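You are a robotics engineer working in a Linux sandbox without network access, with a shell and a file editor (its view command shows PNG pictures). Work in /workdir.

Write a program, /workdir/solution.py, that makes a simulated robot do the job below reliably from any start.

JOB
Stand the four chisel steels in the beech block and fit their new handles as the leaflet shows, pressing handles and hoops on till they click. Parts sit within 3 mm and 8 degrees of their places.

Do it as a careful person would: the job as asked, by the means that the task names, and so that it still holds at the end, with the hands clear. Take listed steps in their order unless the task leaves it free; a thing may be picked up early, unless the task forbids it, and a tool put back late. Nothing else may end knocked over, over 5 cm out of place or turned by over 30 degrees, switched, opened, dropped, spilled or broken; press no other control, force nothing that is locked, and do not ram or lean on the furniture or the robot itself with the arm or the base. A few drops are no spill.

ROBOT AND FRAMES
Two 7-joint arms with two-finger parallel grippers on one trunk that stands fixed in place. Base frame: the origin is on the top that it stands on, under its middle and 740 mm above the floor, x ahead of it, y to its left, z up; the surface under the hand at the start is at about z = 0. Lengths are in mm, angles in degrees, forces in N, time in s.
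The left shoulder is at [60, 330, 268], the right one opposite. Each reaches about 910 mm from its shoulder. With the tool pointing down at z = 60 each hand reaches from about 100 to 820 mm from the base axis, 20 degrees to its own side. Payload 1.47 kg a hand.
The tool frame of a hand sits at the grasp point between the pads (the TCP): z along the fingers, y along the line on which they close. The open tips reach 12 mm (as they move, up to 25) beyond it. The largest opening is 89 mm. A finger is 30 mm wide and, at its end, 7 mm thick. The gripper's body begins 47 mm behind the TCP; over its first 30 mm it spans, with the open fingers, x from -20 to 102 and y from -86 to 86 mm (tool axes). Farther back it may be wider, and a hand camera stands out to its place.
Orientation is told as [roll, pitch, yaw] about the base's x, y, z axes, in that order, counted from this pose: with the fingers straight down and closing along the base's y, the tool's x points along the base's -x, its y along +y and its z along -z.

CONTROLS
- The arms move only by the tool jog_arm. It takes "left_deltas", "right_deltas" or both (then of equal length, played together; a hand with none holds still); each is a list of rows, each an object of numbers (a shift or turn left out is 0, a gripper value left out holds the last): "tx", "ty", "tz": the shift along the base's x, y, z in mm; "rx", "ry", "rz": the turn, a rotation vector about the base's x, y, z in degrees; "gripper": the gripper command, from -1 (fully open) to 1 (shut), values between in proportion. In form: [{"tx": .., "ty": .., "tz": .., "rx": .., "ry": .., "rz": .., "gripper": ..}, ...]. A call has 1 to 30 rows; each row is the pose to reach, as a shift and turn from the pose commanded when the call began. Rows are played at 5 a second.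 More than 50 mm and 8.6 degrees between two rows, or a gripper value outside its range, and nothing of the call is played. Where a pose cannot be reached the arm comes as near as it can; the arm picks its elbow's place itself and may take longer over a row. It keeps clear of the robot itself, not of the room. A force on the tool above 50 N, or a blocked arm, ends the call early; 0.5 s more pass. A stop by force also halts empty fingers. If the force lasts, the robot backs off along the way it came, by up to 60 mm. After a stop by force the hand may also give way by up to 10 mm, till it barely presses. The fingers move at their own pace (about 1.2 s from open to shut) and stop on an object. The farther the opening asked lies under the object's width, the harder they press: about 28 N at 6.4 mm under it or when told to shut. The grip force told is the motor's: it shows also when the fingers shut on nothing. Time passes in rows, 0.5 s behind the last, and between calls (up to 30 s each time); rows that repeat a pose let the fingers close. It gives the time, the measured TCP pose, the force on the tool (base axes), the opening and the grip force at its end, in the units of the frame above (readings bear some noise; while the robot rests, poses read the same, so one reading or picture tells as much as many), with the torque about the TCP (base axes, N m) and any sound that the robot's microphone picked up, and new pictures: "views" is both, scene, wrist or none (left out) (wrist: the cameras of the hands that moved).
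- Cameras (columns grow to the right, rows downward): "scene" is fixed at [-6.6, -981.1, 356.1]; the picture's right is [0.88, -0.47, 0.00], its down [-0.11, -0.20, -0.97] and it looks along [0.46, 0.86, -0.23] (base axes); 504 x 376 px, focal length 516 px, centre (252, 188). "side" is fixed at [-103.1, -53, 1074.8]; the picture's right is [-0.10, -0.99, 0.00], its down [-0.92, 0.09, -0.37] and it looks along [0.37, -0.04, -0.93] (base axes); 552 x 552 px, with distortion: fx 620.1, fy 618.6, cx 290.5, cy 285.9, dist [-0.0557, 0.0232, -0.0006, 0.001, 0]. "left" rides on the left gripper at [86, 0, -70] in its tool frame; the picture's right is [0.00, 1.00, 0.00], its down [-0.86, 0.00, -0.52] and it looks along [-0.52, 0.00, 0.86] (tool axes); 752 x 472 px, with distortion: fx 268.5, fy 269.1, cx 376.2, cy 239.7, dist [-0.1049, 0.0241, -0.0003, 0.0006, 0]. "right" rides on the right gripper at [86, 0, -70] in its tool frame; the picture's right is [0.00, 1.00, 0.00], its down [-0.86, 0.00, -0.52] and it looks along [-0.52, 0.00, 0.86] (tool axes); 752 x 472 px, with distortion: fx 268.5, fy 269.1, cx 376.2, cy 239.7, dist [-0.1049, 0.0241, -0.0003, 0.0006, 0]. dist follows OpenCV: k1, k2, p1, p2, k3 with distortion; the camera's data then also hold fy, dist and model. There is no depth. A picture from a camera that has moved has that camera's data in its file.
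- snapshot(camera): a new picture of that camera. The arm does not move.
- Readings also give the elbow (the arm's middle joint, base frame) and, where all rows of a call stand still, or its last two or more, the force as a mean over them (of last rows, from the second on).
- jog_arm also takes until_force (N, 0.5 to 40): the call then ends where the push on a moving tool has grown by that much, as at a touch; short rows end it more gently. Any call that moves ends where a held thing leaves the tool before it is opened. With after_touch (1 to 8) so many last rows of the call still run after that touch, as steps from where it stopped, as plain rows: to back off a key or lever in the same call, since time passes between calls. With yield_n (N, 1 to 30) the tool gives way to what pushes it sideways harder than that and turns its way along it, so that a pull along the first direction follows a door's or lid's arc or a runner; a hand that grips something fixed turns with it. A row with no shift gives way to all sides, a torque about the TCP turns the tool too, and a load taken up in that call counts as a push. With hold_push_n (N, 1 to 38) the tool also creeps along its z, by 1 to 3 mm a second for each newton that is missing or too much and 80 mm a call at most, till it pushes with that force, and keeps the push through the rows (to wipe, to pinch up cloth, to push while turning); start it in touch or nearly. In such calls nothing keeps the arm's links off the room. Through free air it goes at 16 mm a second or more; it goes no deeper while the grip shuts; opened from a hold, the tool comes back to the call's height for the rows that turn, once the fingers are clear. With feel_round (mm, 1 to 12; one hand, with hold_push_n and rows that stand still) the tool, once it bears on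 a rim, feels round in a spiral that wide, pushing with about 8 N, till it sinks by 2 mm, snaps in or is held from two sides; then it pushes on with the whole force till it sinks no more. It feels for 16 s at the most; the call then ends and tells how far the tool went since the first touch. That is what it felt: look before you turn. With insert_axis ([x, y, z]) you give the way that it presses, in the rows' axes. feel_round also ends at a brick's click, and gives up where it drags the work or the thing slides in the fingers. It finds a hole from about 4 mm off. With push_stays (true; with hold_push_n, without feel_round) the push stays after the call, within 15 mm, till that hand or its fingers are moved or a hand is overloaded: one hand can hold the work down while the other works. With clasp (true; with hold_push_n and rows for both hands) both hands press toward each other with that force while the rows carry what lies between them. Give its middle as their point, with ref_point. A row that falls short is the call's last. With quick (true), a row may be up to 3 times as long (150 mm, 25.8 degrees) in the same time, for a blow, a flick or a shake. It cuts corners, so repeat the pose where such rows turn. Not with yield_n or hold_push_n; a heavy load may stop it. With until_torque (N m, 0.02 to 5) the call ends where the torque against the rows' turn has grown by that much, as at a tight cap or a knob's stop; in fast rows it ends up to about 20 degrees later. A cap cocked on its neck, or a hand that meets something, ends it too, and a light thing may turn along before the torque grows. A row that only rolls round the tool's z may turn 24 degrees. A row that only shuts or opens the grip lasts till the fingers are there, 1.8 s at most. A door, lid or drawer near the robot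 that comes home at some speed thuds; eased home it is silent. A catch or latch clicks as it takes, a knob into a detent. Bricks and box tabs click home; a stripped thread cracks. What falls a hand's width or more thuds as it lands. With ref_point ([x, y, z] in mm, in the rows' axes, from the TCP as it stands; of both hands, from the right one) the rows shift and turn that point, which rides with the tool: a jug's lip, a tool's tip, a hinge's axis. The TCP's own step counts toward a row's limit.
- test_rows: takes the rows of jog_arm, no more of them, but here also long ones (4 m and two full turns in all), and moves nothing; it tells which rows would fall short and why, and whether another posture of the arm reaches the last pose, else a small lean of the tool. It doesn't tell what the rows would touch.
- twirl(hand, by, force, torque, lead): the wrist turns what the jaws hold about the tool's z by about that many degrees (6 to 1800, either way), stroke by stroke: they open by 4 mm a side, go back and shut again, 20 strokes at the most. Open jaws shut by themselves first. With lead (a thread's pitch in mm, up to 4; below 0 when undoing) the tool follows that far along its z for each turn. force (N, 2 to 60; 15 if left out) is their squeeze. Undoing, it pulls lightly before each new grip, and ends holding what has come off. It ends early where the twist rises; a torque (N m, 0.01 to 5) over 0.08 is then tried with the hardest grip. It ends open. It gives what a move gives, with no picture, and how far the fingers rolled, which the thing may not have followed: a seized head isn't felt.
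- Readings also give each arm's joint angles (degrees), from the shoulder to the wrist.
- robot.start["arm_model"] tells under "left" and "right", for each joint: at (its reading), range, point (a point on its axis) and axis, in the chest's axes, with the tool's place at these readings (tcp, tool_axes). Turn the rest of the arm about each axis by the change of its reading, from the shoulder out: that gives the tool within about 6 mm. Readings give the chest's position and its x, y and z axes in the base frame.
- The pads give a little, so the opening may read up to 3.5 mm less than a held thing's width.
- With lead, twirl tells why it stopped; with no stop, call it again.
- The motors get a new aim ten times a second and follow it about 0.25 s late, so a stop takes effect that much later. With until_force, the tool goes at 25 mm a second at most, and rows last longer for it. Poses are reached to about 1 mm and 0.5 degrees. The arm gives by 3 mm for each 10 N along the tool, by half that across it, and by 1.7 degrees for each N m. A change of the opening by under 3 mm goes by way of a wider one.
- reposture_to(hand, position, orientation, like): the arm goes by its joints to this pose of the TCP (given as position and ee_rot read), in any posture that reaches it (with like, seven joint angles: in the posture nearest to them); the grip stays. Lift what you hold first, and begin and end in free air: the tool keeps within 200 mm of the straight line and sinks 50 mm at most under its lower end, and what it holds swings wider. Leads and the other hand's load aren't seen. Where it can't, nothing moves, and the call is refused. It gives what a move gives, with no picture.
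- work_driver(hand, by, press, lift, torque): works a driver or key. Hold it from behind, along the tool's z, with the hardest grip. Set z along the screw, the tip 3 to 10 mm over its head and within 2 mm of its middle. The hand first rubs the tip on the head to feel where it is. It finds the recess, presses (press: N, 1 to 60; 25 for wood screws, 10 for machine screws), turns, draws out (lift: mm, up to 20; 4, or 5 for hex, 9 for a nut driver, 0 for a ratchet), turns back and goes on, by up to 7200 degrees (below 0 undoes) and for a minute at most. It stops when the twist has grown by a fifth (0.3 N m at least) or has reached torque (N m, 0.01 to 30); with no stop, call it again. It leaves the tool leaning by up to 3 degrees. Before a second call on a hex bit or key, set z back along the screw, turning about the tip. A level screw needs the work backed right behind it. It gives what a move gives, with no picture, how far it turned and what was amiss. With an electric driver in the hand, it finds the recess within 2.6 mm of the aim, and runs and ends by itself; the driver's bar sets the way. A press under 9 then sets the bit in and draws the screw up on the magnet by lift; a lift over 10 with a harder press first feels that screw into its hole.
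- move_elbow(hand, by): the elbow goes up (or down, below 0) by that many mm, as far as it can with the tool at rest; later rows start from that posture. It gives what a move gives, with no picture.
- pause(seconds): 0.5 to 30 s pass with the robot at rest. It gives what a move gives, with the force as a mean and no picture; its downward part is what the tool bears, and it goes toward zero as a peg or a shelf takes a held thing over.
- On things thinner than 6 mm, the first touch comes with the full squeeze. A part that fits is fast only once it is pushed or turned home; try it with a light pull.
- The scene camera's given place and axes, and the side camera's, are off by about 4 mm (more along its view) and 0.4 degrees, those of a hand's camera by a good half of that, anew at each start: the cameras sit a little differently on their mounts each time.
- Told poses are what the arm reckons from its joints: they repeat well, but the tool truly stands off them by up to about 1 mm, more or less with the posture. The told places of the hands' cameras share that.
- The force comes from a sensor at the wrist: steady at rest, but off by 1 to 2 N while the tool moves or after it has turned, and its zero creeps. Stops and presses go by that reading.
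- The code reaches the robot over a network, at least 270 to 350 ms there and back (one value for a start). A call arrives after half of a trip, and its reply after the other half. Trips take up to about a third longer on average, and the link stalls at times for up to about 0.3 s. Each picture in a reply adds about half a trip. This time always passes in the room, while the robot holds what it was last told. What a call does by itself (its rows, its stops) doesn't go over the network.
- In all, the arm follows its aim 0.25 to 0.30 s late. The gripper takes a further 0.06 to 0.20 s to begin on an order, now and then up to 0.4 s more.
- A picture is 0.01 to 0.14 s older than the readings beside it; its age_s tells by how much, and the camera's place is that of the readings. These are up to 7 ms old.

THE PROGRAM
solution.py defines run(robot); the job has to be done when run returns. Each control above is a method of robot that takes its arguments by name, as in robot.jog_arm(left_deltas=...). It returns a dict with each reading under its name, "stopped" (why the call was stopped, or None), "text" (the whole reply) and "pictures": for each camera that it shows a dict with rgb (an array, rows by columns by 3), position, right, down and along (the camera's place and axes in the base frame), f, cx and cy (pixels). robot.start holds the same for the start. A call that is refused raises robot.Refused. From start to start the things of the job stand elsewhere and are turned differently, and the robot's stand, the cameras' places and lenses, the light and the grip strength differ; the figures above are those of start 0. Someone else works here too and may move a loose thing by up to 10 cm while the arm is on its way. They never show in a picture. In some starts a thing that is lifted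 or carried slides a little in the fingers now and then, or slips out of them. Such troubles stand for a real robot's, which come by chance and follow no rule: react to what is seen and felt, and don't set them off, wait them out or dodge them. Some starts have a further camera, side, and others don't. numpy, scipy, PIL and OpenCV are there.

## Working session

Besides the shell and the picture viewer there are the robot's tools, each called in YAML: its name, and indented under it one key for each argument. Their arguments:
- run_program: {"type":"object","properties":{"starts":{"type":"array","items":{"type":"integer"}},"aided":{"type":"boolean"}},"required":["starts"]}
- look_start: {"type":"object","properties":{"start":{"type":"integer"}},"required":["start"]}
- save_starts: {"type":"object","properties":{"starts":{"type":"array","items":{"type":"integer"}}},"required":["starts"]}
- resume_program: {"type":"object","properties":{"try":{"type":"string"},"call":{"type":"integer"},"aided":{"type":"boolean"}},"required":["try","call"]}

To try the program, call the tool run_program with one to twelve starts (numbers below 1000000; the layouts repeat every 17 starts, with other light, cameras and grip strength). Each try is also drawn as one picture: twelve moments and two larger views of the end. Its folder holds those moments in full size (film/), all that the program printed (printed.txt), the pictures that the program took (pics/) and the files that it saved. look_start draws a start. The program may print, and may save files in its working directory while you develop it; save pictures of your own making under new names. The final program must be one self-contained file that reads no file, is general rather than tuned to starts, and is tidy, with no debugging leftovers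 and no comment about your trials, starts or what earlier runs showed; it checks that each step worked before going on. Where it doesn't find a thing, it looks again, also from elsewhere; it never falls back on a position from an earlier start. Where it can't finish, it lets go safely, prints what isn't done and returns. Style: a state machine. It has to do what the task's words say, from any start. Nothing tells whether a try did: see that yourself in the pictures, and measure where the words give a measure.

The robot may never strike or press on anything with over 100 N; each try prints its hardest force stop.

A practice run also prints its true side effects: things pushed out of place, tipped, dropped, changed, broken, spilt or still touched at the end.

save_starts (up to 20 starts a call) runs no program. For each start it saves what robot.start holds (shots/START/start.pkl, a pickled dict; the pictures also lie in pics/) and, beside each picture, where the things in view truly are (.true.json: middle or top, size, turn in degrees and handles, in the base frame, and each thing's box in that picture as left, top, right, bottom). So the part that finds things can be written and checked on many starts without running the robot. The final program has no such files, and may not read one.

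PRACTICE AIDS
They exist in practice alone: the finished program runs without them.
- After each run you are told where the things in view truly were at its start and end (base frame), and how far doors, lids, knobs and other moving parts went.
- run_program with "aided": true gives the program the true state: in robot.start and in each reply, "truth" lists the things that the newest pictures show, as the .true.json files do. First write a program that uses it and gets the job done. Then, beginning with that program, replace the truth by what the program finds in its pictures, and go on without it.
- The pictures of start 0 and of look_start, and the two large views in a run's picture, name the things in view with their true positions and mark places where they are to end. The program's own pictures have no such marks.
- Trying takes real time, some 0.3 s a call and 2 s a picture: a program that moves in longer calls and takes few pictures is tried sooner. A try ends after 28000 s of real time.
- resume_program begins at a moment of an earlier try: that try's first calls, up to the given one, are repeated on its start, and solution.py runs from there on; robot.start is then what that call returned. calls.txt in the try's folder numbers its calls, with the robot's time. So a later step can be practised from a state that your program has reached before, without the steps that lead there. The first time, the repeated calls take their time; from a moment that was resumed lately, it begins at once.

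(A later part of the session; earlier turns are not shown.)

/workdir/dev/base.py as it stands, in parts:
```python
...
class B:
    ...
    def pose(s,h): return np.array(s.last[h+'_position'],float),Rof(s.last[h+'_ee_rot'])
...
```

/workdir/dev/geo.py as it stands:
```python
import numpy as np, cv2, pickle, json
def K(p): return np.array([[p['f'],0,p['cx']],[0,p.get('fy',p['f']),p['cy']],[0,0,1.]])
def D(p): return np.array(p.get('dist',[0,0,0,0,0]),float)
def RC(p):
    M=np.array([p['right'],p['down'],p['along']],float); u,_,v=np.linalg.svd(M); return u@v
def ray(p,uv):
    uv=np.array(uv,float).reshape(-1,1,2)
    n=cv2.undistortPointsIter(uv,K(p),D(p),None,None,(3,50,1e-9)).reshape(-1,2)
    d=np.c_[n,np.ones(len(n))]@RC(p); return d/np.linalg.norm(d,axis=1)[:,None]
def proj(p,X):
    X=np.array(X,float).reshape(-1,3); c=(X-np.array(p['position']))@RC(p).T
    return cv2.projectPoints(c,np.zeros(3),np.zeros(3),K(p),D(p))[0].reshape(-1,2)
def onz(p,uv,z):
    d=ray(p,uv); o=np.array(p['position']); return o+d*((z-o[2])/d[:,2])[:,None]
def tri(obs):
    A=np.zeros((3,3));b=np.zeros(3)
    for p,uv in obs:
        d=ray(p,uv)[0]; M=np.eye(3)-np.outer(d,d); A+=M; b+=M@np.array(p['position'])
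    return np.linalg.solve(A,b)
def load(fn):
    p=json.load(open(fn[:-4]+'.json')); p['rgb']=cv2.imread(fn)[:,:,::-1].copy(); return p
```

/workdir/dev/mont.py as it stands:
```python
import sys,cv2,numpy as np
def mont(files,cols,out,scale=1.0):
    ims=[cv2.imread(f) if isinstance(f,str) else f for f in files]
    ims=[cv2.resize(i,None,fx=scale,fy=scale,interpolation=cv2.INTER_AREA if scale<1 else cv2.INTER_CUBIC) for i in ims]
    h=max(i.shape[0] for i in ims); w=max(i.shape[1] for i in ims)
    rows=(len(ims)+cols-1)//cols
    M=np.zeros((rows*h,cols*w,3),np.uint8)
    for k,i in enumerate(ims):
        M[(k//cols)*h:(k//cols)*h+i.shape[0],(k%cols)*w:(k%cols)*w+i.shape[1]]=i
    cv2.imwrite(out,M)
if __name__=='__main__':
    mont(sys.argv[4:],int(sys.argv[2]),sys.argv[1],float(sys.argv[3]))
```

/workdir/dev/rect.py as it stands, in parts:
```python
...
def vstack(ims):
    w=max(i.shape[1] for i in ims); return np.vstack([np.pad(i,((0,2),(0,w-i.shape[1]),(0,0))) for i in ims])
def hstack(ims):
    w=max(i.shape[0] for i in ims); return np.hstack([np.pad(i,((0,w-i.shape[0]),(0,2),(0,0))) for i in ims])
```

View /tmp/a.png

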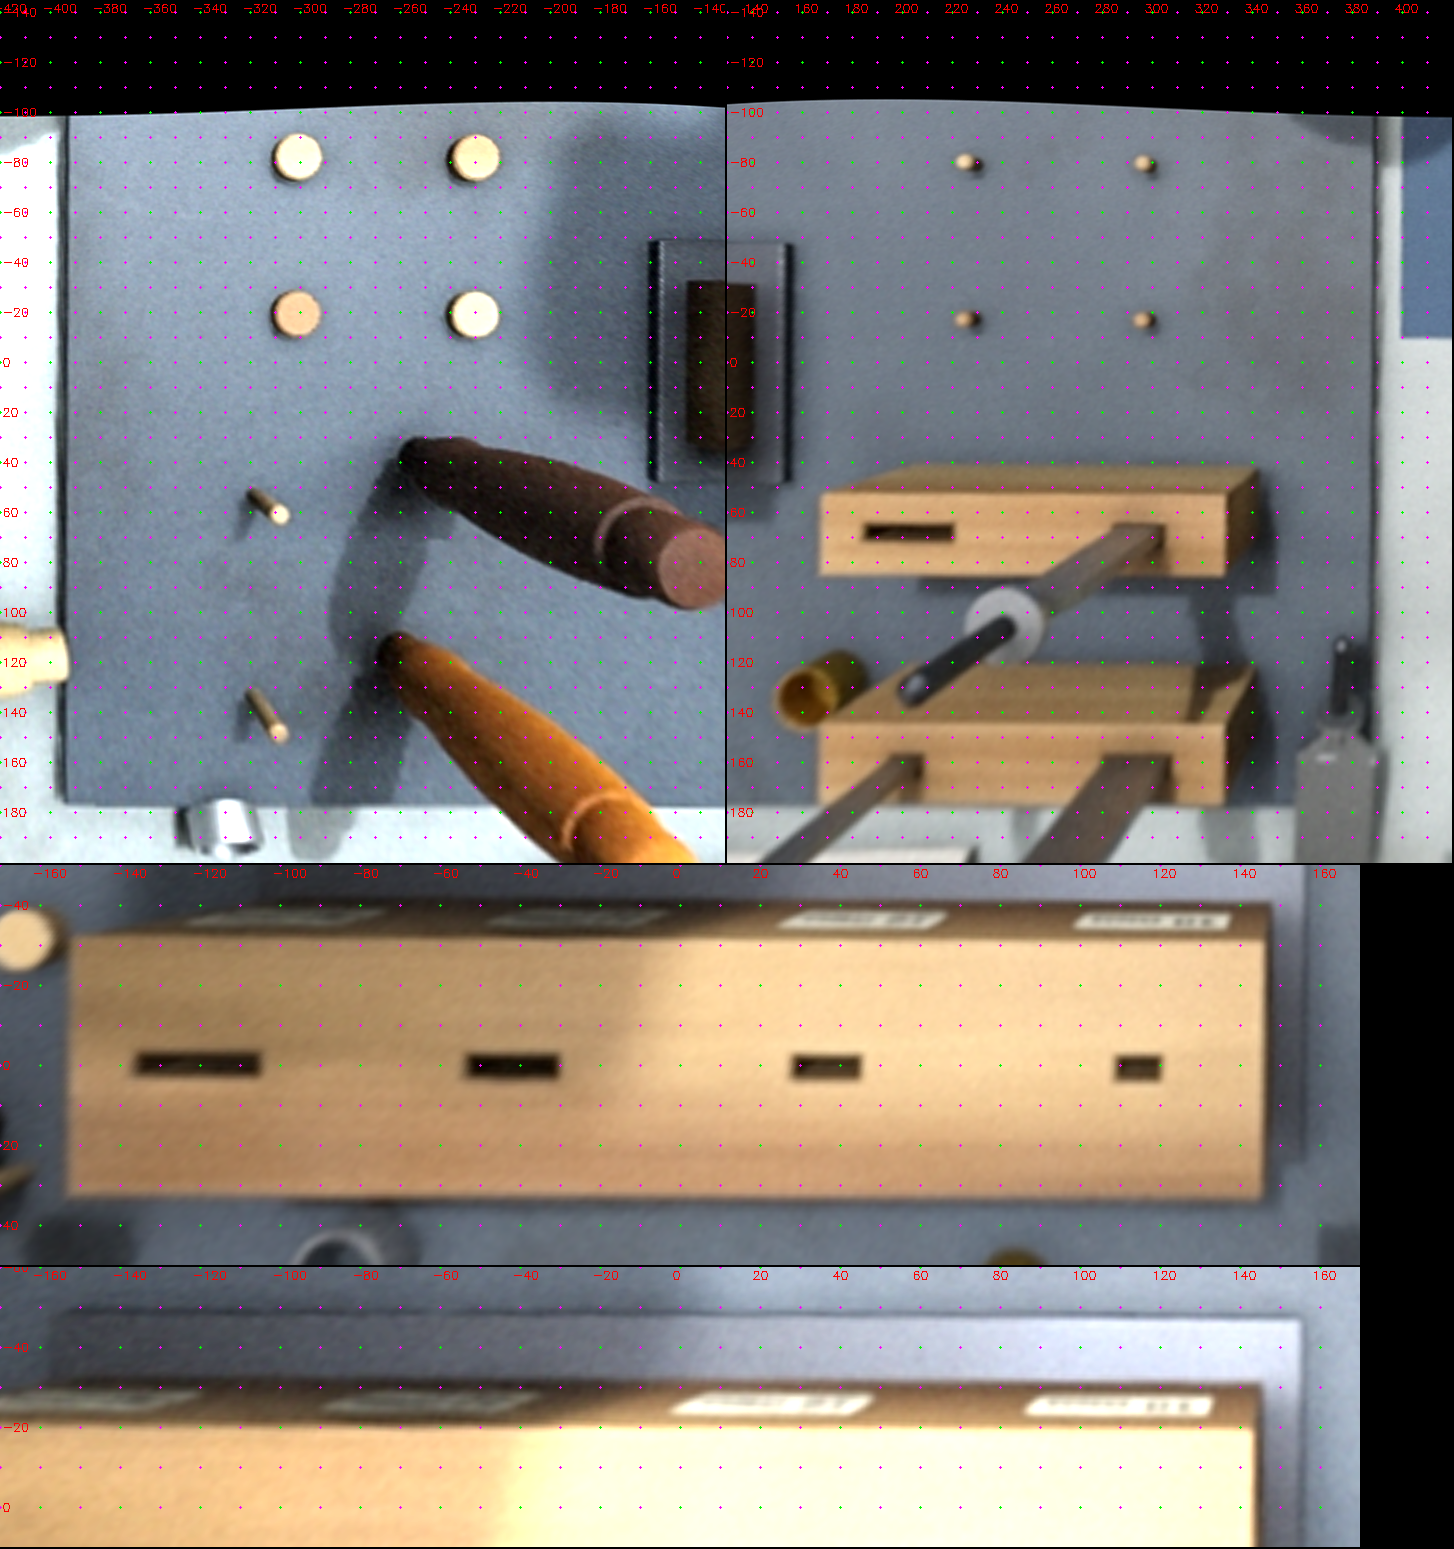

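```bash
cd /workdir; grep -h -o '{"name": "beech[^}]*}' shots/*/pics/*.true.json | sort | uniq | head -3; python3 - <<'E'
import json,glob,pickle,numpy as np
for f in glob.glob('shots/*/pics/*.true.json'):
    for t in json.load(open(f))['things']:
        if 'block' in t['name']: print(f,t)
for s in range(0,34,3):
    st=pickle.load(open(f'shots/{s}/start.pkl','rb'))
    print(s,[ (p['f'],p['cx'],p['cy'],list(np.round(p['dist'][:2],3)),p['rgb'].shape) for k,p in st['pictures'].items() if k in('left','right')],st['chest position'],st['arm_model']['left']['point'][0],st['left_position'],st['right_position'])
sz={}
for f in glob.glob('shots/*/pics/*.true.json'):
    for t in json.load(open(f))['things']: sz.setdefault(t['name'],set()).add(tuple(t['size']))
print(sz)
E
python3 - <<'E'
import sys; sys.path.insert(0,'/workdir/dev')
from rect import *
import os; os.chdir('/workdir')
R='runs/011_start19/pics/'
def z(f,y0,y1,x0,x1,s):
    im=cv2.resize(cv2.imread(R+f)[y0:y1,x0:x1],None,fx=s,fy=s,interpolation=cv2.INTER_CUBIC); im=(255*(im/255.)**.6).astype(np.uint8)
    p=load(R+f)
    for zz in range(0,400,50):
        for r,col in ((50,(0,255,0)),):
            a=np.linspace(0,6.28,30); uv=(proj(p,np.c_[r*np.cos(a),r*np.sin(a),0*a+zz])-[x0,y0]+.5)*s
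            for u in uv: cv2.circle(im,tuple(int(k) for k in u),1,col,-1)
    return im
cv2.imwrite('/tmp/a.png',vstack([hstack([z('014_right.png',260,472,0,230,3),z('014_left.png',260,472,520,752,3)]),hstack([z('017_right.png',220,440,130,360,3),z('017_left.png',220,440,400,630,3)])]))
E
```

```text
{"name": "beech handling block", "centre": [285.0, -150.0, 41.0], "size": [316.0, 96.0, 58.0], "yaw": -90.0, "tilt": 0, "foot_top_z": [12.0, 70.0], "box": [217, 170, 283, 251]}
{"name": "beech handling block", "centre": [285.0, -150.0, 41.0], "size": [316.0, 96.0, 58.0], "yaw": -90.0, "tilt": 0, "foot_top_z": [12.0, 70.0], "box": [235, 265, 391, 364]}
{"name": "beech handling block", "centre": [285.0, -150.0, 41.0], "size": [316.0, 96.0, 58.0], "yaw": -90.0, "tilt": 0, "foot_top_z": [12.0, 70.0], "box": [363, 47, 642, 139]}
shots/31/pics/000_side.true.json {'name': 'beech handling block', 'centre': [285.0, -150.0, 41.0], 'size': [316.0, 96.0, 58.0], 'yaw': -90.0, 'tilt': 0, 'foot_top_z': [12.0, 70.0], 'box': [235, 265, 391, 364]}
shots/31/pics/000_scene.true.json {'name': 'beech handling block', 'centre': [285.0, -150.0, 41.0], 'size': [316.0, 96.0, 58.0], 'yaw': -90.0, 'tilt': 0, 'foot_top_z': [12.0, 70.0], 'box': [217, 170, 283, 251]}
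shots/31/pics/000_right.true.json {'name': 'beech handling block', 'centre': [285.0, -150.0, 41.0], 'size': [316.0, 96.0, 58.0], 'yaw': -90.0, 'tilt': 0, 'foot_top_z': [12.0, 70.0], 'box': [363, 47, 642, 139]}
shots/31/pics/000_left.true.json {'name': 'beech handling block', 'centre': [285.0, -150.0, 41.0], 'size': [316.0, 96.0, 58.0], 'yaw': -90.0, 'tilt': 0, 'foot_top_z': [12.0, 70.0], 'box': [47, 18, 346, 118]}
0 [(268.5, 376.2, 239.7, [np.float64(-0.105), np.float64(0.024)], (472, 752, 3)), (268.5, 376.2, 239.7, [np.float64(-0.105), np.float64(0.024)], (472, 752, 3))] [0.0, 0.0, 268.0] [60.0, 330.0, 0.0] [368.7, 131.5, 346.3] [340.7, -191.6, 369.5]
3 [(268.5, 376.2, 239.7, [np.float64(-0.105), np.float64(0.024)], (472, 752, 3)), (268.5, 376.2, 239.7, [np.float64(-0.105), np.float64(0.024)], (472, 752, 3))] [-0.1, 0.0, 267.9] [60.0, 330.0, 0.0] [479.4, 117.0, 272.8] [415.0, -205.0, 317.9]
6 [(268.5, 376.2, 239.7, [np.float64(-0.105), np.float64(0.024)], (472, 752, 3)), (268.5, 376.2, 239.7, [np.float64(-0.105), np.float64(0.024)], (472, 752, 3))] [0.2, -0.0, 268.0] [60.0, 330.0, 0.0] [376.6, 108.4, 322.0] [350.5, -174.3, 329.9]
9 [(268.5, 376.2, 239.7, [np.float64(-0.105), np.float64(0.024)], (472, 752, 3)), (268.5, 376.2, 239.7, [np.float64(-0.105), np.float64(0.024)], (472, 752, 3))] [0.2, 0.0, 268.1] [60.0, 330.0, 0.0] [350.3, 382.0, 347.5] [387.1, 58.7, 333.8]
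12 [(268.5, 376.2, 239.7, [np.float64(-0.105), np.float64(0.024)], (472, 752, 3)), (268.5, 376.2, 239.7, [np.float64(-0.105), np.float64(0.024)], (472, 752, 3))] [-0.1, -0.1, 268.1] [60.0, 330.0, 0.0] [393.5, 242.3, 280.8] [378.0, -101.0, 319.9]
15 [(268.5, 376.2, 239.7, [np.float64(-0.105), np.float64(0.024)], (472, 752, 3)), (268.5, 376.2, 239.7, [np.float64(-0.105), np.float64(0.024)], (472, 752, 3))] [0.1, -0.1, 268.0] [60.0, 330.0, 0.0] [351.4, 173.1, 359.8] [367.9, -136.4, 371.6]
18 [(268.5, 376.2, 239.7, [np.float64(-0.105), np.float64(0.024)], (472, 752, 3)), (268.5, 376.2, 239.7, [np.float64(-0.105), np.float64(0.024)], (472, 752, 3))] [0.1, 0.0, 268.2] [60.0, 330.0, 0.0] [362.1, 287.5, 348.6] [503.4, -71.2, 345.0]
21 [(268.5, 376.2, 239.7, [np.float64(-0.105), np.float64(0.024)], (472, 752, 3)), (268.5, 376.2, 239.7, [np.float64(-0.105), np.float64(0.024)], (472, 752, 3))] [-0.1, 0.1, 267.7] [60.0, 330.0, 0.0] [359.2, 157.0, 321.8] [349.0, -176.7, 336.3]
24 [(268.5, 376.2, 239.7, [np.float64(-0.105), np.float64(0.024)], (472, 752, 3)), (268.5, 376.2, 239.7, [np.float64(-0.105), np.float64(0.024)], (472, 752, 3))] [0.0, 0.1, 267.9] [60.0, 330.0, 0.0] [369.3, 131.2, 325.5] [362.3, -148.7, 342.9]
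27 [(268.5, 376.2, 239.7, [np.float64(-0.105), np.float64(0.024)], (472, 752, 3)), (268.5, 376.2, 239.7, [np.float64(-0.105), np.float64(0.024)], (472, 752, 3))] [0.1, 0.0, 268.1] [60.0, 330.0, 0.0] [371.5, 123.9, 358.2] [356.5, -162.6, 366.1]
30 [(268.5, 376.2, 239.7, [np.float64(-0.105), np.float64(0.024)], (472, 752, 3)), (268.5, 376.2, 239.7, [np.float64(-0.105), np.float64(0.024)], (472, 752, 3))] [0.1, -0.1, 268.0] [60.0, 330.0, 0.0] [400.1, 305.4, 295.9] [384.9, -74.5, 380.3]
33 [(268.5, 376.2, 239.7, [np.float64(-0.105), np.float64(0.024)], (472, 752, 3)), (268.5, 376.2, 239.7, [np.float64(-0.105), np.float64(0.024)], (472, 752, 3))] [0.1, 0.1, 268.0] [60.0, 330.0, 0.0] [393.4, 243.9, 341.8] [549.5, -330.0, 216.1]
{'narrow chisel steel': {(19.0, 19.0, 144.0)}, 'brass ferrule': {(23.0, 23.0, 16.0)}, 'medium chisel steel': {(19.0, 19.0, 144.0)}, 'wide chisel steel': {(22.0, 19.0, 144.0)}, 'broadest chisel steel': {(30.0, 19.0, 144.0)}, 'ash handle': {(32.0, 32.0, 114.0)}, 'steel hoop': {(28.0, 27.0, 12.0)}, 'boxwood handle': {(32.0, 32.0, 114.0)}, 'stained handle': {(32.0, 32.0, 114.0)}, 'walnut handle': {(32.0, 32.0, 114.0)}, 'beech handling block': {(316.0, 96.0, 58.0)}}
```

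View /tmp/a.png

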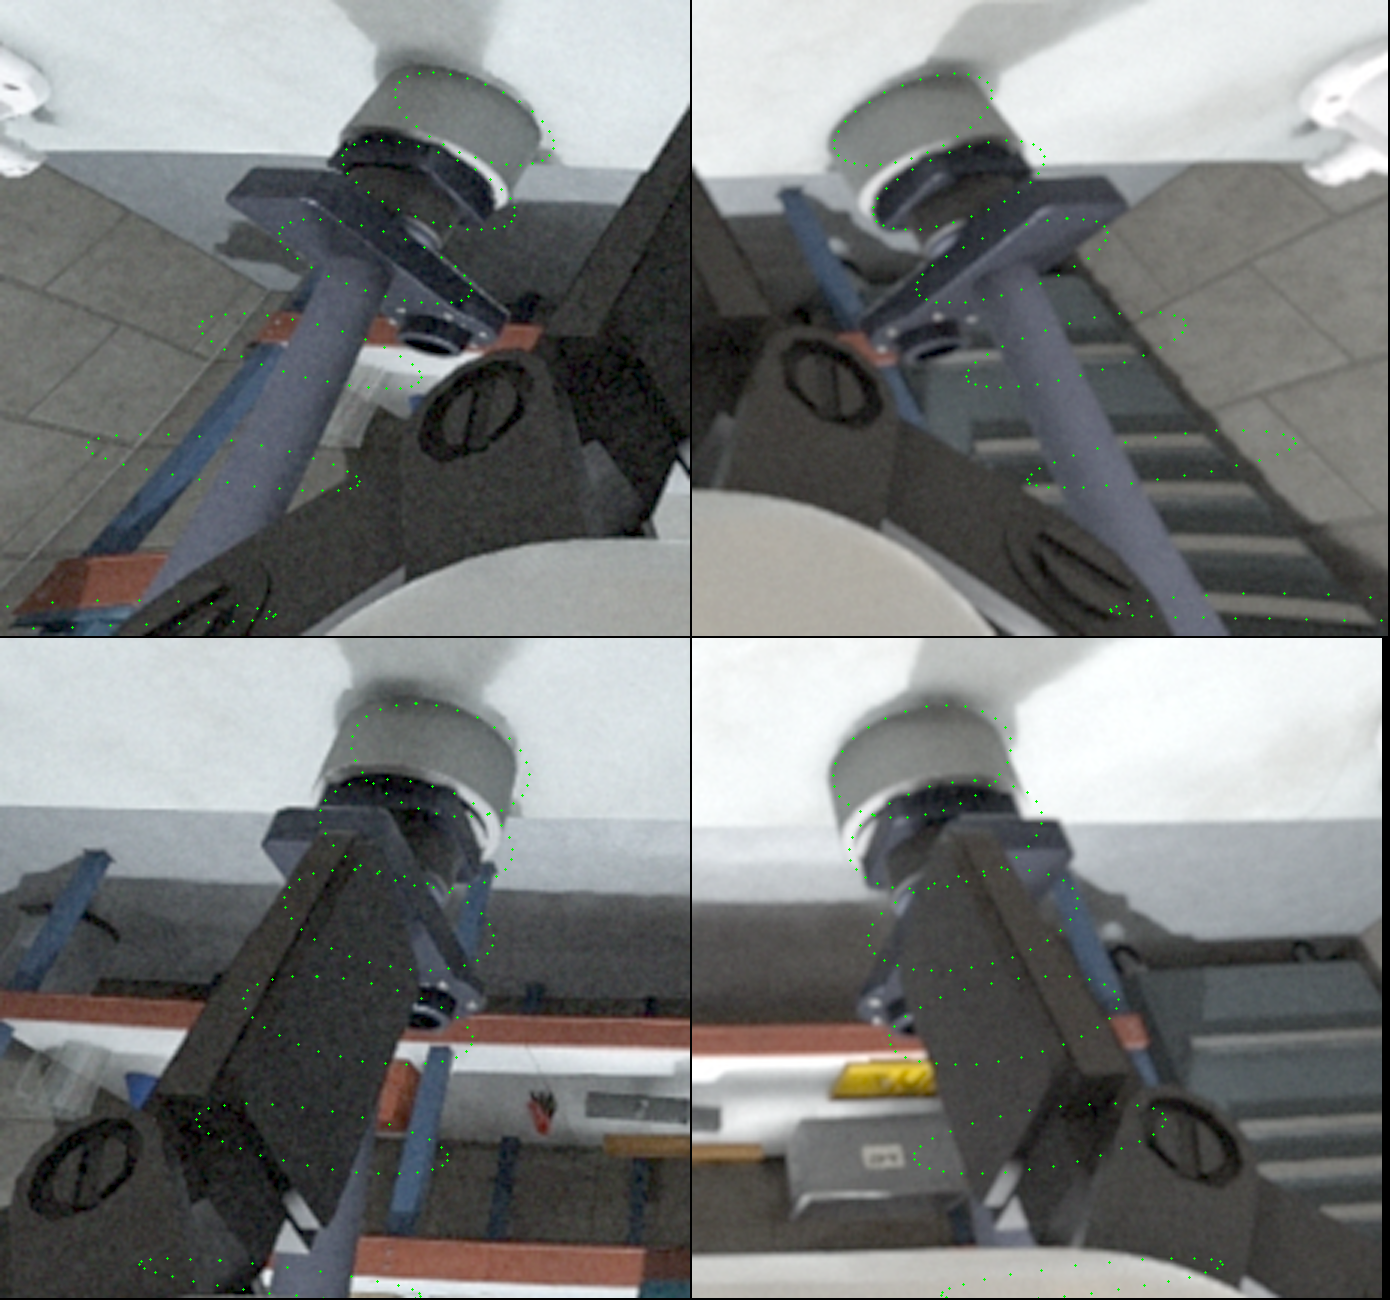

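```bash
cd /workdir; python3 - <<'E'
import sys; sys.path.insert(0,'/workdir/dev')
from rect import *
R='runs/011_start19/pics/'
P={k:load(R+k+'.png') for k in('014_right','014_left','017_right','017_left','007_right','007_left','004_left','004_right','002_left','002_right','009_left','009_right','012_left','012_right','000_scene','000_side')}
def a(x,y): return (P['014_right'],(x/3,y/3+260))
def b(x,y): return (P['014_left'],((x-692)/3+520,y/3+260))
def c(x,y): return (P['017_right'],(x/3+130,(y-638)/3+220))
def d(x,y): return (P['017_left'],((x-692)/3+400,(y-638)/3+220))
print('bracket front low +y',tri([a(248,170),c(277,808)]),'front top +y',tri([a(228,203),c(263,845)]))
print('bracket front low -y',tri([b(1105,178),d(1058,820)]),'front top',tri([b(1126,208),d(1073,855)]))
print('knob',tri([a(428,340),b(932,350),c(428,1015)]))
for k,uv in (('pole lo',[a(352,290),b(1015,290)]),('pole hi',[a(235,520),b(1110,480)])): print(k,tri(uv))
print('leaflet low corners',tri([(P['004_right'],(345,186)),(P['007_right'],(562,192))]),tri([(P['004_left'],(430,180)),(P['007_left'],(210,184))]))
print('leaflet side pts',tri([(P['004_right'],(340,305)),(P['007_right'],(622,298))]))
print('table corner',onz(P['007_right'],[(268,303),(190,0),(450,303)],0).round(),onz(P['012_right'],[(152,174)],0).round())
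print('red',tri([(P['012_left'],(292,386)),(P['000_scene'],(97,60))]), onz(P['000_scene'],[(97,162)],0))
print('head',[onz(P['000_side'],[(u,v)],z).round() for z in(700,800,900) for u,v in((75,490),(312,510))])
print('cloth',onz(P['009_left'],[(378,180),(560,90),(440,245)],10).round())
print('board near edge',onz(P['017_right'],[(300,141),(573,146)],12).round(),onz(P['017_left'],[(190,148)],12).round(), onz(P['002_right'],[(142,57),(300,47)],12).round(),onz(P['002_left'],[(300,52),(600,62)],12).round())
print('base connector',tri([(P['017_right'],(103,272)),(P['014_right'],(8,312))]))
E
python3 dev/mont.py /tmp/m1.png 3 0.9 shots/{1,5,9,14,16,12}/pics/000_scene.png
```

```text
bracket front low +y [78.88807478 27.02463435 89.79276911] front top +y [ 72.40842884  30.22018662 104.64576529]
bracket front low -y [ 65.87086394 -22.75075623  86.29374162] front top [ 60.96429617 -26.07024194 101.35635695]
knob [-79.42334949   5.71078285 114.30228257]
pole lo [ -1.06261054   5.36969617 115.76740459]
pole hi [-23.46938905   4.07817045 210.4538389 ]
leaflet low corners [ 546.82759917 -198.05193007    5.06073301] [539.66565533 225.20118324   4.88783637]
leaflet side pts [ 607.83611883 -192.99570399  136.86489509]
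table corner [[ 738. -603.    0.]
 [ 358. -604.    0.]
 [ 736. -313.    0.]] [[ -61. -595.    0.]]
red [259.77570347 524.99718261 304.65757041] [[284.13710358 643.95527346   0.        ]]
head [array([[ 764., -200.,  700.]]), array([[709.,  53., 700.]]), array([[ 746., -173.,  800.]]), array([[698.,  47., 800.]]), array([[ 728., -147.,  900.]]), array([[687.,  40., 900.]])]
cloth [[406. 432.  10.]
 [306. 620.  10.]
 [494. 514.  10.]]
board near edge [[ 220.  -87.   12.]
 [ 221. -389.   12.]] [[217. 381.  12.]] [[ 214. -390.   12.]
 [ 213. -230.   12.]] [[217.  87.  12.]
 [219. 382.  12.]]
base connector [-38.35065207 362.1522922    6.1124168 ]
```

View /tmp/m1.png

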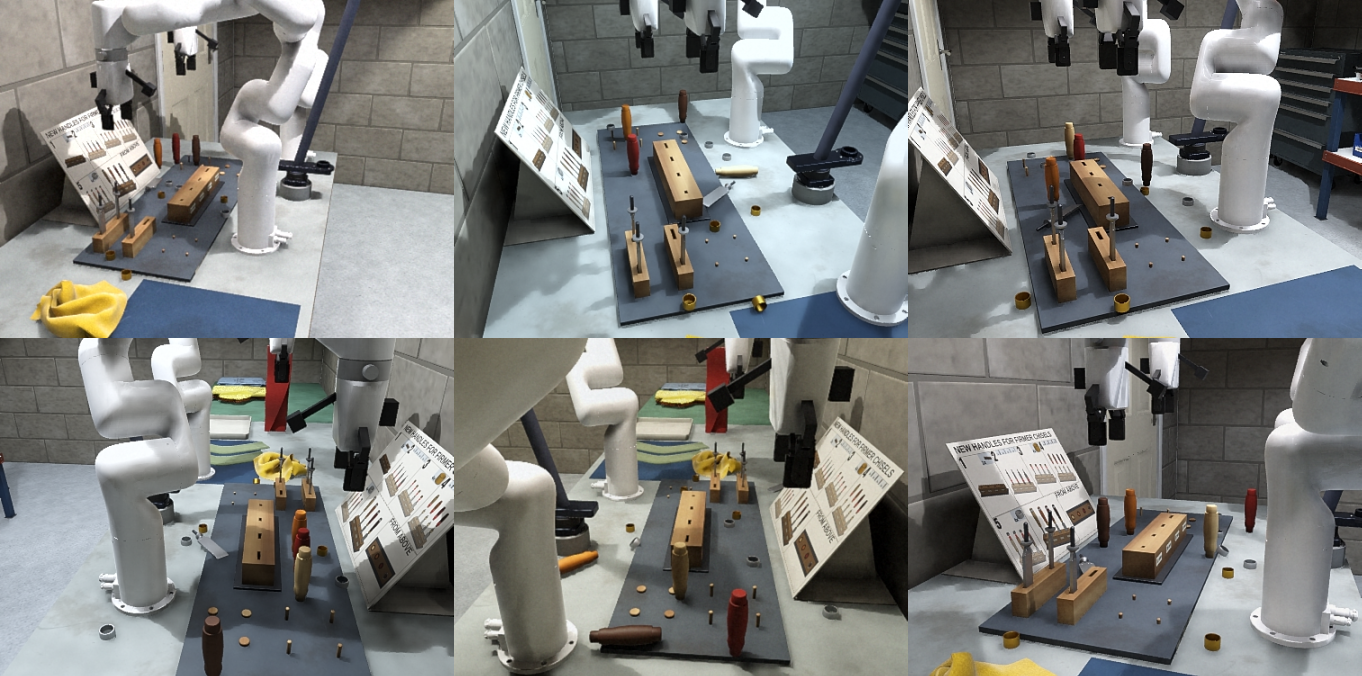

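```bash
mkdir -p /workdir/src; cd /workdir/src; cat > a_head.py <<'E'
"""Stand four chisel steels in the beech block and fit their ferrules, handles and hoops.

Things are found by matching edge models to the pictures of the two wrist cameras.
Grasps and paths are planned over a height map of the bench, and a state machine
(class Job) moves one part at a time.  Lengths are in mm, angles in degrees.
"""
import itertools

import cv2
import numpy as np
from scipy.spatial.transform import Rotation

# ---------------------------------------------------------------- poses

UP = np.array([0.0, 0.0, 1.0])
POINTING_DOWN = np.diag([-1.0, 1.0, -1.0, 1.0])


def shift(x=0.0, y=0.0, z=0.0):
    """Translations as 4x4 poses; the arguments may be arrays."""
    offset = np.stack(np.broadcast_arrays(x, y, z), -1)
    poses = np.tile(np.eye(4), offset.shape[:-1] + (1, 1))
    poses[..., :3, 3] = offset
    return poses


def turn(x=0.0, y=0.0, z=0.0):
    """Turns by a rotation vector as 4x4 poses; the arguments may be arrays."""
    vector = np.stack(np.broadcast_arrays(x, y, z), -1)
    poses = np.tile(np.eye(4), vector.shape[:-1] + (1, 1))
    matrices = Rotation.from_rotvec(vector.reshape(-1, 3), degrees=True).as_matrix()
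    poses[..., :3, :3] = matrices.reshape(vector.shape[:-1] + (3, 3))
    return poses


def rotation_vector(poses):
    matrices = poses[..., :3, :3]
    vectors = Rotation.from_matrix(matrices.reshape(-1, 3, 3)).as_rotvec(degrees=True)
    return vectors.reshape(matrices.shape[:-1])


def inverse(poses):
    return np.linalg.inv(poses)


def rotated(poses, vectors):
    return vectors @ np.swapaxes(poses[..., :3, :3], -1, -2)


def placed(poses, points):
    return rotated(poses, points) + poses[..., None, :3, 3]


def origin(poses):
    return poses[..., :3, 3]


def length(vectors):
    return np.linalg.norm(vectors, axis=-1)


def heading(vectors):
    return np.degrees(np.arctan2(vectors[..., 1], vectors[..., 0]))


def lean(poses):
    """Angle between a pose's z axis and the vertical."""
    return np.degrees(np.arccos(np.clip(poses[..., 2, 2], -1, 1)))


def wrapped(angle):
    return (angle + 180) % 360 - 180


def grid(*axes):
    """All combinations of the given values, one a row."""
    return np.array(list(itertools.product(*axes)), float)


def spaced(low, high, step):
    return np.linspace(low, high, int(np.ceil(abs(high - low) / step)) + 1)


def box_points(xs, ys, zs, step):
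    """Points on the faces of a box."""
    points = grid(*(spaced(*span, step) for span in (xs, ys, zs)))
    on_face = (points == points.min(0)) | (points == points.max(0))
    return points[on_face.any(1)]

E
cat > b_shapes.py <<'E'

# ---------------------------------------------------------------- shapes

class Turned:
    """Edges of a body of revolution about z: its rims and its outline.

    profile: (radius, height) corners, running up the outside and down the inside.
    rims: {index of a corner: how plainly its rim shows}.
    """

    def __init__(self, profile, rims, step):
        self.profile = np.array(profile, float)
        rows = []
        for index, weight in rims.items():
            radius, height = self.profile[index]
            count = 2 * max(4, round(np.pi * radius / step))
            rows += [(radius, height, 0, 2 * np.pi * (k + 0.5) / count, 0,
                      weight * 2 * np.pi * radius / count) for k in range(count)]
        for (r0, h0), (r1, h1) in zip(self.profile, self.profile[1:]):
            if h1 - h0 > 1.5:
                count = max(1, round((h1 - h0) / step))
                rows += [(r0 + (r1 - r0) * t, h0 + (h1 - h0) * t, (r1 - r0) / (h1 - h0), 0, side,
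                          (h1 - h0) / count)
                         for t in (np.arange(count) + 0.5) / count for side in (-1, 1)]
        self.radius, self.height, self.slope, self.angle, self.side, self.weight = np.array(rows).T
        self.shows = self._visibility()

    def _locate(self, off_axis, above):
        cosine = (self.radius + self.slope * above) / np.maximum(off_axis, 1e-6)
        angle = np.where(self.side == 0, self.angle, self.side * np.arccos(np.clip(cosine, -1, 1)))
        return angle, (self.side == 0) | (np.abs(cosine) < 0.95)

    def _visibility(self):
        """Whether the body hides each sample, for lines of sight 0, 3, .. 180 degrees off z."""
        size = self.profile.max() + 15
        solid = np.zeros((int(10 * size) + 40,) * 2, np.uint8)
        cv2.fillPoly(solid, [np.round(10 * self.profile + 20).astype(np.int32)], 1)
        solid[:, :20] = solid[:, 20:21]
        solid = cv2.erode(solid, np.ones((5, 5), np.uint8))
        reach = np.geomspace(0.5, size, 90)[:, None]
        table = []
        for polar in np.radians(np.arange(0, 181, 3)):
            angle, _ = self._locate(1e4 * np.sin(polar), 1e4 * np.cos(polar))
            radius = np.hypot(self.radius * np.cos(angle) + reach * np.sin(polar),
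                              self.radius * np.sin(angle))
            cells = 10 * np.array([self.height + reach * np.cos(polar), radius]) + 20
            table.append(~solid[tuple(np.clip(cells, 0, len(solid) - 1).astype(int))].any(0))
        return np.array(table)

    def edges(self, eyes):
        off_axis, above = length(eyes[:, :2])[:, None], eyes[:, 2:] - self.height
        angle, exists = self._locate(off_axis, above)
        polar = np.degrees(np.arctan2(np.abs(off_axis - self.radius * np.cos(angle)), above))
        shows = exists & self.shows[np.round(polar / 3).astype(int), np.arange(len(self.radius))]
        angle = angle + np.radians(heading(eyes))[:, None]
        cos, sin, one = np.cos(angle), np.sin(angle), np.ones_like(angle)
        points = np.stack([self.radius * cos, self.radius * sin, self.height * one], -1)
        along = np.where(self.side[:, None] == 0, np.stack([-sin, cos, 0 * one], -1),
                         np.stack([self.slope * cos, self.slope * sin, one], -1))
        return points, along * (self.weight * shows)[..., None]

    def surface(self):
        rings = []
        for low, high in zip(self.profile, np.roll(self.profile, -1, 0)):
            for t in spaced(0, 1, 2 / max(length(high - low), 2))[:-1]:
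                radius, height = low + t * (high - low)
                angle = np.linspace(0, 2 * np.pi, 4 * int(radius) + 4, endpoint=False)
                rings.append(np.c_[radius * np.cos(angle), radius * np.sin(angle), 0 * angle + height])
        return np.vstack(rings)


class Faceted:
    """Edges of a convex solid given by two matching polygons, its lower and its upper face.

    creases: how plainly an edge between two visible faces shows.
    """

    def __init__(self, lower, upper, step, creases=1.0):
        self.lower, self.upper = np.array(lower, float), np.array(upper, float)
        self.creases = creases
        centre = (self.lower + self.upper).mean(0) / 2

        def outward(a, b, c):
            normal = np.cross(b - a, c - a)
            return normal * np.sign(normal @ (a - centre))

        count = len(self.lower)
        sides = [outward(self.lower[k], self.lower[(k + 1) % count], self.upper[k]) for k in range(count)]
        lines = [(self.lower[k], self.upper[k], sides[k - 1], sides[k]) for k in range(count)]
        for face in (self.lower, self.upper):
            lines += [(face[k], face[(k + 1) % count], outward(*face[:3]), sides[k]) for k in range(count)]
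        rows = []
        for a, b, first, second in lines:
            count = round(length(b - a) / step)
            rows += [(a + (b - a) * (k + 0.5) / count, (b - a) / count, first, second) for k in range(count)]
        self.points, self.along, self.first, self.second = np.swapaxes(rows, 0, 1)

    def edges(self, eyes):
        sight = eyes[:, None] - self.points
        facing = sum(((sight * normal).sum(-1) > 0).astype(int) for normal in (self.first, self.second))
        weight = np.array([0.0, 1.0, self.creases])[facing]
        return np.broadcast_to(self.points, sight.shape), self.along * weight[..., None]

    def surface(self):
        points = []
        for face in (self.lower, self.upper):
            middle = face.mean(0)
            for a, b in zip(face, np.roll(face, -1, 0)):
                rim = a + np.outer(spaced(0, 1, 1.4 / length(b - a)), b - a)
                steps = spaced(0, 1, 1.4 / length(np.cross(middle - a, b - a)) * length(b - a))
                points.append((rim + steps[:, None, None] * (middle - rim)).reshape(-1, 3))
        return np.vstack(points)


def box(xs, ys, zs, step):
    corners = [(xs[0], ys[0]), (xs[1], ys[0]), (xs[1], ys[1]), (xs[0], ys[1])]
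    return Faceted(*([(x, y, z) for x, y in corners] for z in zs), step)


class Shape:
    """A rigid thing made of pieces, each lifted along z by some amount."""

    def __init__(self, *pieces):
        self.pieces = [piece if isinstance(piece, tuple) else (piece, 0.0) for piece in pieces]

    def edges(self, eyes):
        """Edge points and their weighted directions, seen from eyes given in the shape's frame."""
        parts = [piece.edges(eyes - lift * UP) for piece, lift in self.pieces]
        points = [part[0] + lift * UP for part, (_, lift) in zip(parts, self.pieces)]
        return np.concatenate(points, 1), np.concatenate([part[1] for part in parts], 1)

    def surface(self):
        return np.vstack([piece.surface() + lift * UP for piece, lift in self.pieces])

E
cat > c_dims.py <<'E'

BOARD_TOP, BLOCK_TOP, RACK_TOP = 12.0, 70.0, 52.0
BLADE_WIDTHS = (10, 16, 22, 30)
SLOT_Y = (117, 39, -39, -117)
RACK_SLOTS = ((135, 235), (55, 315), (135, 315), (55, 235))


def slot(y, width):
    return box((-3, 3), (y - width / 2 - 0.6, y + width / 2 + 0.6), (BLOCK_TOP - 1.1, BLOCK_TOP - 1), 3)


BLOCK = Shape(box((-32, 32), (-147, 147), (18, BLOCK_TOP), 8), box((-48, 48), (-158, 158), (12, 18), 12),
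              *map(slot, SLOT_Y, BLADE_WIDTHS))
BOARD = Shape(box((-118, 178), (-390, 390), (0, BOARD_TOP), 14),
              box((41, 69), (205, 345), (BOARD_TOP, RACK_TOP), 8),
              box((121, 149), (205, 345), (BOARD_TOP, RACK_TOP), 8))

HANDLE = Turned([(0, 0), (9.4, 0), (9.4, 13.5), (11.7, 13.5), (13.6, 23.5), (12.7, 31), (14.2, 44.5),
                 (15.3, 55), (16, 68), (15.7, 80), (15, 90), (13.9, 100), (11.4, 100), (11.4, 113),
                 (10, 114.5), (0, 114.5)], {1: 1, 3: 0.5, 11: 1, 14: 1}, 4)
HOOP = Turned([(12.8, 0), (13.8, 0), (13.8, 9.5), (12.8, 12.5), (11.4, 12.5), (11.4, 1.5)],
              {1: 1, 3: 1, 4: 1, 5: 0.5}, 3.5)
FERRULE = Turned([(3.9, 0), (11.5, 0), (11.5, 16), (9.9, 16), (9.9, 2), (3.9, 2)],
                 {1: 1, 2: 1, 3: 1, 4: 0.5, 5: 1}, 3)
SHANK = Turned([(0, 104), (4.5, 104), (9.5, 108.5), (9.5, 112), (3.45, 112), (3.45, 141.5), (1.5, 144),
                (0, 144)], {2: 0.7, 3: 1, 5: 0.5}, 3)


def blade(width):
    outline = [(-width / 2, 0), (width / 2, 0), (width / 2, 91), (4.5, 104), (-4.5, 104), (-width / 2, 91)]
    return Faceted([(-2.5, y, z or 11) for y, z in outline], [(2.5, y, z) for y, z in outline], 4, creases=0.3)

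E
cat > d_view.py <<'E'

# ---------------------------------------------------------------- pictures

LOG_LEVELS = np.log(np.arange(256) + 25).astype(np.float32)
PLAIN_EDGE = 0.05


def fingertip(width):
    """How far the fingertips reach beyond the TCP at this opening."""
    return np.sqrt(55 ** 2 - (width / 2 - 9) ** 2) - 29.5


def finger_boxes(width):
    """Boxes (x, y, z spans) round the pad, the knuckle and the link of the finger on the +y side."""
    half, tip = width / 2, fingertip(width)
    return [((-15, 15), (half, half + 8), (tip - 14, tip)),
            ((-15, 15), (half, half + 12), (tip - 42, tip - 14)),
            ((-16, 16), (half, half + 20), (tip - 52, tip - 42)),
            ((-18, 18), (half, half + 33), (tip - 70, tip - 52)),
            ((-19, 19), (half, max(half + 42, 56)), (-77, min(tip - 62, -42)))]


def sample(image, spots):
    """Bilinear lookup at any array of pixel positions."""
    flat = np.ascontiguousarray(spots, np.float32).reshape(-1, 2)
    padded = np.zeros((-(-len(flat) // 4096) * 4096, 2), np.float32)
    padded[:len(flat)] = flat
    values = cv2.remap(image, padded.reshape(-1, 4096, 2), None, cv2.INTER_LINEAR)
    return values.reshape((-1,) + image.shape[2:])[:len(flat)].reshape(spots.shape[:-1] + image.shape[2:])


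class View:
    """A wrist picture, with the camera's pose and a mask of what the gripper leaves free."""

    def __init__(self, picture, arm):
        self.rgb, self.arm, self.tool = np.asarray(picture["rgb"], np.uint8), arm, arm.tool
        left, _, right = np.linalg.svd(np.array([picture[key] for key in ("right", "down", "along")]).T)
        self.told = shift(*picture["position"])
        self.told[:3, :3] = left @ right
        self.focal = np.array([picture["f"], picture.get("fy", picture["f"])])
        self.centre = np.array([picture["cx"], picture["cy"]])
        self.distortion = np.array(picture.get("dist", np.zeros(5)))
        self.free = self._free_pixels(arm.width)
        self._field = None

    @property
    def camera(self):
        return self.told @ self.arm.mount

    @property
    def eye(self):
        return origin(self.camera)

    def project(self, points):
        local = (points - self.eye) @ self.camera[:3, :3]
        depth = np.maximum(local[..., 2], length(local[..., :2]) / 2.3 + 1e-6)
        x, y = local[..., 0] / depth, local[..., 1] / depth
        k1, k2, p1, p2, k3 = self.distortion
        r2 = x * x + y * y
        scale = 1 + r2 * (k1 + r2 * (k2 + r2 * k3))
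        bent = (x * scale + 2 * p1 * x * y + p2 * (r2 + 2 * x * x),
                y * scale + 2 * p2 * x * y + p1 * (r2 + 2 * y * y))
        return np.stack(bent, -1) * self.focal + self.centre

    def sees(self, points):
        return sample(self.free, self.project(points)) > 200

    def _free_pixels(self, width):
        free = np.zeros(self.rgb.shape[:2], np.uint8)
        free[3:-3, 3:-3] = 255
        boxes = finger_boxes(width) + [((-38, 40), (0, 60), (-62, -47))]
        for spans, side in itertools.product(boxes, (1, -1)):
            corners = placed(self.tool, grid(*spans) * (1, side, 1))
            outline = cv2.convexHull(np.round(self.project(corners)).astype(np.int32))
            cv2.fillConvexPoly(free, outline, 0)
            cv2.polylines(free, [outline], True, 0, 5)
        return free

    def edge_field(self):
        """Edge direction (as a doubled angle) times edge strength (0 to 1), slightly spread."""
        if self._field is None:
            image = cv2.GaussianBlur(LOG_LEVELS[self.rgb], (0, 0), 0.8)
            du = cv2.Scharr(image, cv2.CV_32F, 1, 0, scale=1 / 32)
            dv = cv2.Scharr(image, cv2.CV_32F, 0, 1, scale=1 / 32)
            tensor = np.dstack([(du * du - dv * dv).mean(2), 2 * (du * dv).mean(2)])
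            tensor /= (du * du + dv * dv).mean(2)[..., None] + (0.5 * PLAIN_EDGE) ** 2
            self._field = np.int8(127 * cv2.GaussianBlur(tensor, (0, 0), 0.8))
        return self._field.astype(np.float32) / 127

    def outline(self, shape, poses):
        """Edge points of a shape at several poses: places, pixels, pixel normals, pixel lengths."""
        points, along = shape.edges(placed(inverse(poses), self.eye[None])[:, 0])
        shown = length(along).any(0)
        points, along = placed(poses, points[:, shown]), rotated(poses, along[:, shown])
        pixels = self.project(points)
        along = (self.project(points + 0.1 * along) - pixels) * 10
        weights = length(along)
        normals = along[..., ::-1] * (1, -1) / np.maximum(weights, 1e-9)[..., None]
        return points, pixels, normals, weights * (sample(self.free, pixels) > 200)

    def find_edges(self, pixels, normals, reach):
        """Offset along each normal to the likeliest edge within reach, and how plain that edge is."""
        offsets = np.arange(-reach - 2, reach + 2.1, 0.5)
        across = np.array([-1.5, 0, 1.5])[:, None, None, None] * (normals[:, None, ::-1] * (1, -1))
        spots = pixels[:, None] + offsets[:, None] * normals[:, None] + across
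        levels = sample(self.rgb, spots).astype(np.float32)
        mean = levels.mean(0)
        slope = (mean[:, 3:] + mean[:, 2:-1] - mean[:, 1:-2] - mean[:, :-3]) / 2
        skew = (levels[2] - levels[0])[:, 1:-2] / 6 + (levels[2] - levels[0])[:, 2:-1] / 6
        strength = length(slope)
        contrast = strength / length(mean[:, 1:-2] + 25)
        plain = contrast ** 2 / (contrast ** 2 + (0.6 * PLAIN_EDGE) ** 2)
        plain *= (strength ** 2 / (strength ** 2 + length(skew) ** 2 + 1e-6)) ** 4
        before, here, after = strength[:, :-2], strength[:, 1:-1], strength[:, 2:]
        peak = (here >= before) & (here > after)
        offsets = offsets[2:-3] + 0.25 + 0.25 * (before - after) / np.minimum(before + after - 2 * here, -1e-6)
        merit = peak * plain[:, 1:-1] * np.exp(-2 * (offsets / reach) ** 2)
        best = (np.arange(len(pixels)), merit.argmax(1))
        return np.where(peak, offsets, 0)[best], (peak * plain[:, 1:-1])[best]

    def measure(self, shape, pose, reach, hidden=None):
        """Compare a shape with the picture.

        Gives the edge points, how their offsets answer to a shift, the offsets,
        how plain the edges are, and the pixel length that each point stands for.
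        """
        points, pixels, normals, weights = (item[0] for item in self.outline(shape, pose[None]))
        keep = weights > 0.2
        if hidden and keep.any():
            keep[keep] = ~hidden(points[keep], self.eye)
        if not keep.any():
            return np.zeros((0, 3)), np.zeros((0, 3)), np.zeros(0), np.zeros(0), np.zeros(0)
        points, pixels, normals, weights = points[keep], pixels[keep], normals[keep], weights[keep]
        moved = self.project(points[:, None] + 0.1 * np.eye(3)) - pixels[:, None]
        answer = 10 * (moved * normals[:, None]).sum(-1)
        return (points, answer, *self.find_edges(pixels, normals, reach), weights)


def motion_rows(frame, points, answer):
    """How edge offsets answer to a shift (mm) and a turn (degrees) given in a frame."""
    axes = frame[:3, :3]
    return np.c_[answer @ axes, np.radians(np.cross(points - origin(frame), answer)) @ axes]


def trust(offsets, plain, weights, reach):
    return plain * weights / 4 / (1 + (offsets / (0.3 * reach)) ** 2) ** 2


def nudged(frame, motion):
    return frame @ shift(*motion[:3]) @ turn(*motion[3:]) @ inverse(frame)


def refine(shape, pose, views, frame, spread, hidden=None, reaches=(5, 4, 3, 3, 2, 2, 2)):
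    """Fit a shape to the pictures' edges; gives its pose and a score from 0 to 1.

    spread: how far it may shift along and turn about the axes of frame (standard deviations).
    """
    motion, stiffness, fitted = np.zeros(6), np.diag(1 / np.square(spread, dtype=float)), pose
    for reach in reaches:
        found = [view.measure(shape, fitted, reach, hidden) for view in views]
        points, answer, offsets, plain, weights = (np.concatenate(item) for item in zip(*found))
        rows = motion_rows(frame @ shift(*motion[:3]), points, answer)
        weighted = rows.T * trust(offsets, plain, weights, reach)
        motion += np.linalg.solve(weighted @ rows + stiffness, weighted @ offsets - stiffness @ motion)
        fitted = nudged(frame, motion) @ pose
    return fitted, (weights * plain * np.exp(-(offsets / 1.3) ** 2)).sum() / (weights.sum() + 30)

E
cat > /workdir/dev/build.sh <<'E'
#!/bin/bash
cd /workdir; cat src/[a-z]_*.py > main.py
E
chmod +x /workdir/dev/build.sh; /workdir/dev/build.sh; cd /workdir; cat > dev/off.py <<'E'
"""offline helpers"""
import sys; sys.path.insert(0,'/workdir'); sys.path.insert(0,'/workdir/dev')
import json,glob,os,pickle,time
import numpy as np, cv2
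import main as M
from main import *
from rect import vstack,hstack
from mont import mont
np.set_printoptions(precision=2,suppress=True,linewidth=160)
CAM=np.eye(4); CAM[:3,:3]=np.array([[0,1,0],[-.8563,0,-.5164],[-.5164,0,.8563]]).T; CAM[:3,3]=[86,0,-70]
class FakeArm:
    def __init__(s,name): s.name=name; s.mount=np.eye(4); s.width=88.9; s.tool=None
def loadview(fn,arms,width=88.9):
    p=json.load(open(fn[:-4]+'.json')); p['rgb']=cv2.imread(fn)[:,:,::-1].copy()
    arm=arms['left' if 'left' in os.path.basename(fn) else 'right']
    T=np.eye(4); u,_,v=np.linalg.svd(np.array([p['right'],p['down'],p['along']]).T); T[:3,:3]=u@v; T[:3,3]=p['position']
    arm.tool=T@inverse(CAM); arm.width=width
    v=View(p,arm); v.name=os.path.basename(fn); return v
def newarms(): return {h:FakeArm(h) for h in('left','right')}
def draw(v,items,box=None,s=4,gamma=.8,mask=False,hidden=None):
    """items: [(shape,pose)]"""
    O=[[i[0] for i in v.outline(sh,p[None])] for sh,p in items]
    if box is None:
        px=np.vstack([o[1] for o in O]); lo=np.maximum(px.min(0)-12,0).astype(int); hi=np.minimum(px.max(0)+12,[752,472]).astype(int); box=(*lo,*hi)
    x0,y0,x1,y1=box
    if x1<=x0 or y1<=y0: return np.zeros((4,4,3),np.uint8)
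    im=v.rgb[y0:y1,x0:x1,::-1].copy()
    if mask: im[v.free[y0:y1,x0:x1]==0,2]=120
    im=(255*(cv2.resize(im,None,fx=s,fy=s,interpolation=cv2.INTER_CUBIC)/255.)**gamma).astype(np.uint8)
    for P,px,n,w in O:
        if hidden: w=w*~hidden(P,v.eye)
        for u in ((px[w>.2]-[x0,y0]+.5)*s-.5): cv2.circle(im,(int(u[0]*16),int(u[1]*16)),16 if s>2 else 8,(0,255,0),-1,cv2.LINE_AA,4)
    return im
def sheet(ims,W=1500):
    rows=[];row=[];w=0
    for i in ims:
        if w+i.shape[1]>W and row: rows.append(hstack(row));row=[];w=0
        row.append(i);w+=i.shape[1]+2
    rows.append(hstack(row)); return vstack(rows)
E
cat > /tmp/t.py <<'E'
import sys; sys.path.insert(0,'/workdir/dev')
from off import *
arms=newarms()
V=[loadview(f,arms) for f in sorted(glob.glob('/workdir/runs/011_start19/pics/*t.png'))]
B=shift(335,0,0)
cv2.imwrite('/tmp/a.png',sheet([draw(v,[(BLOCK,B),(BOARD,B)],(0,0,752,472),1,mask=True) for v in V[2:4]+V[8:10]+V[12:14]],1600))
E
python3 /tmp/t.py
```

```text
(no output)
```

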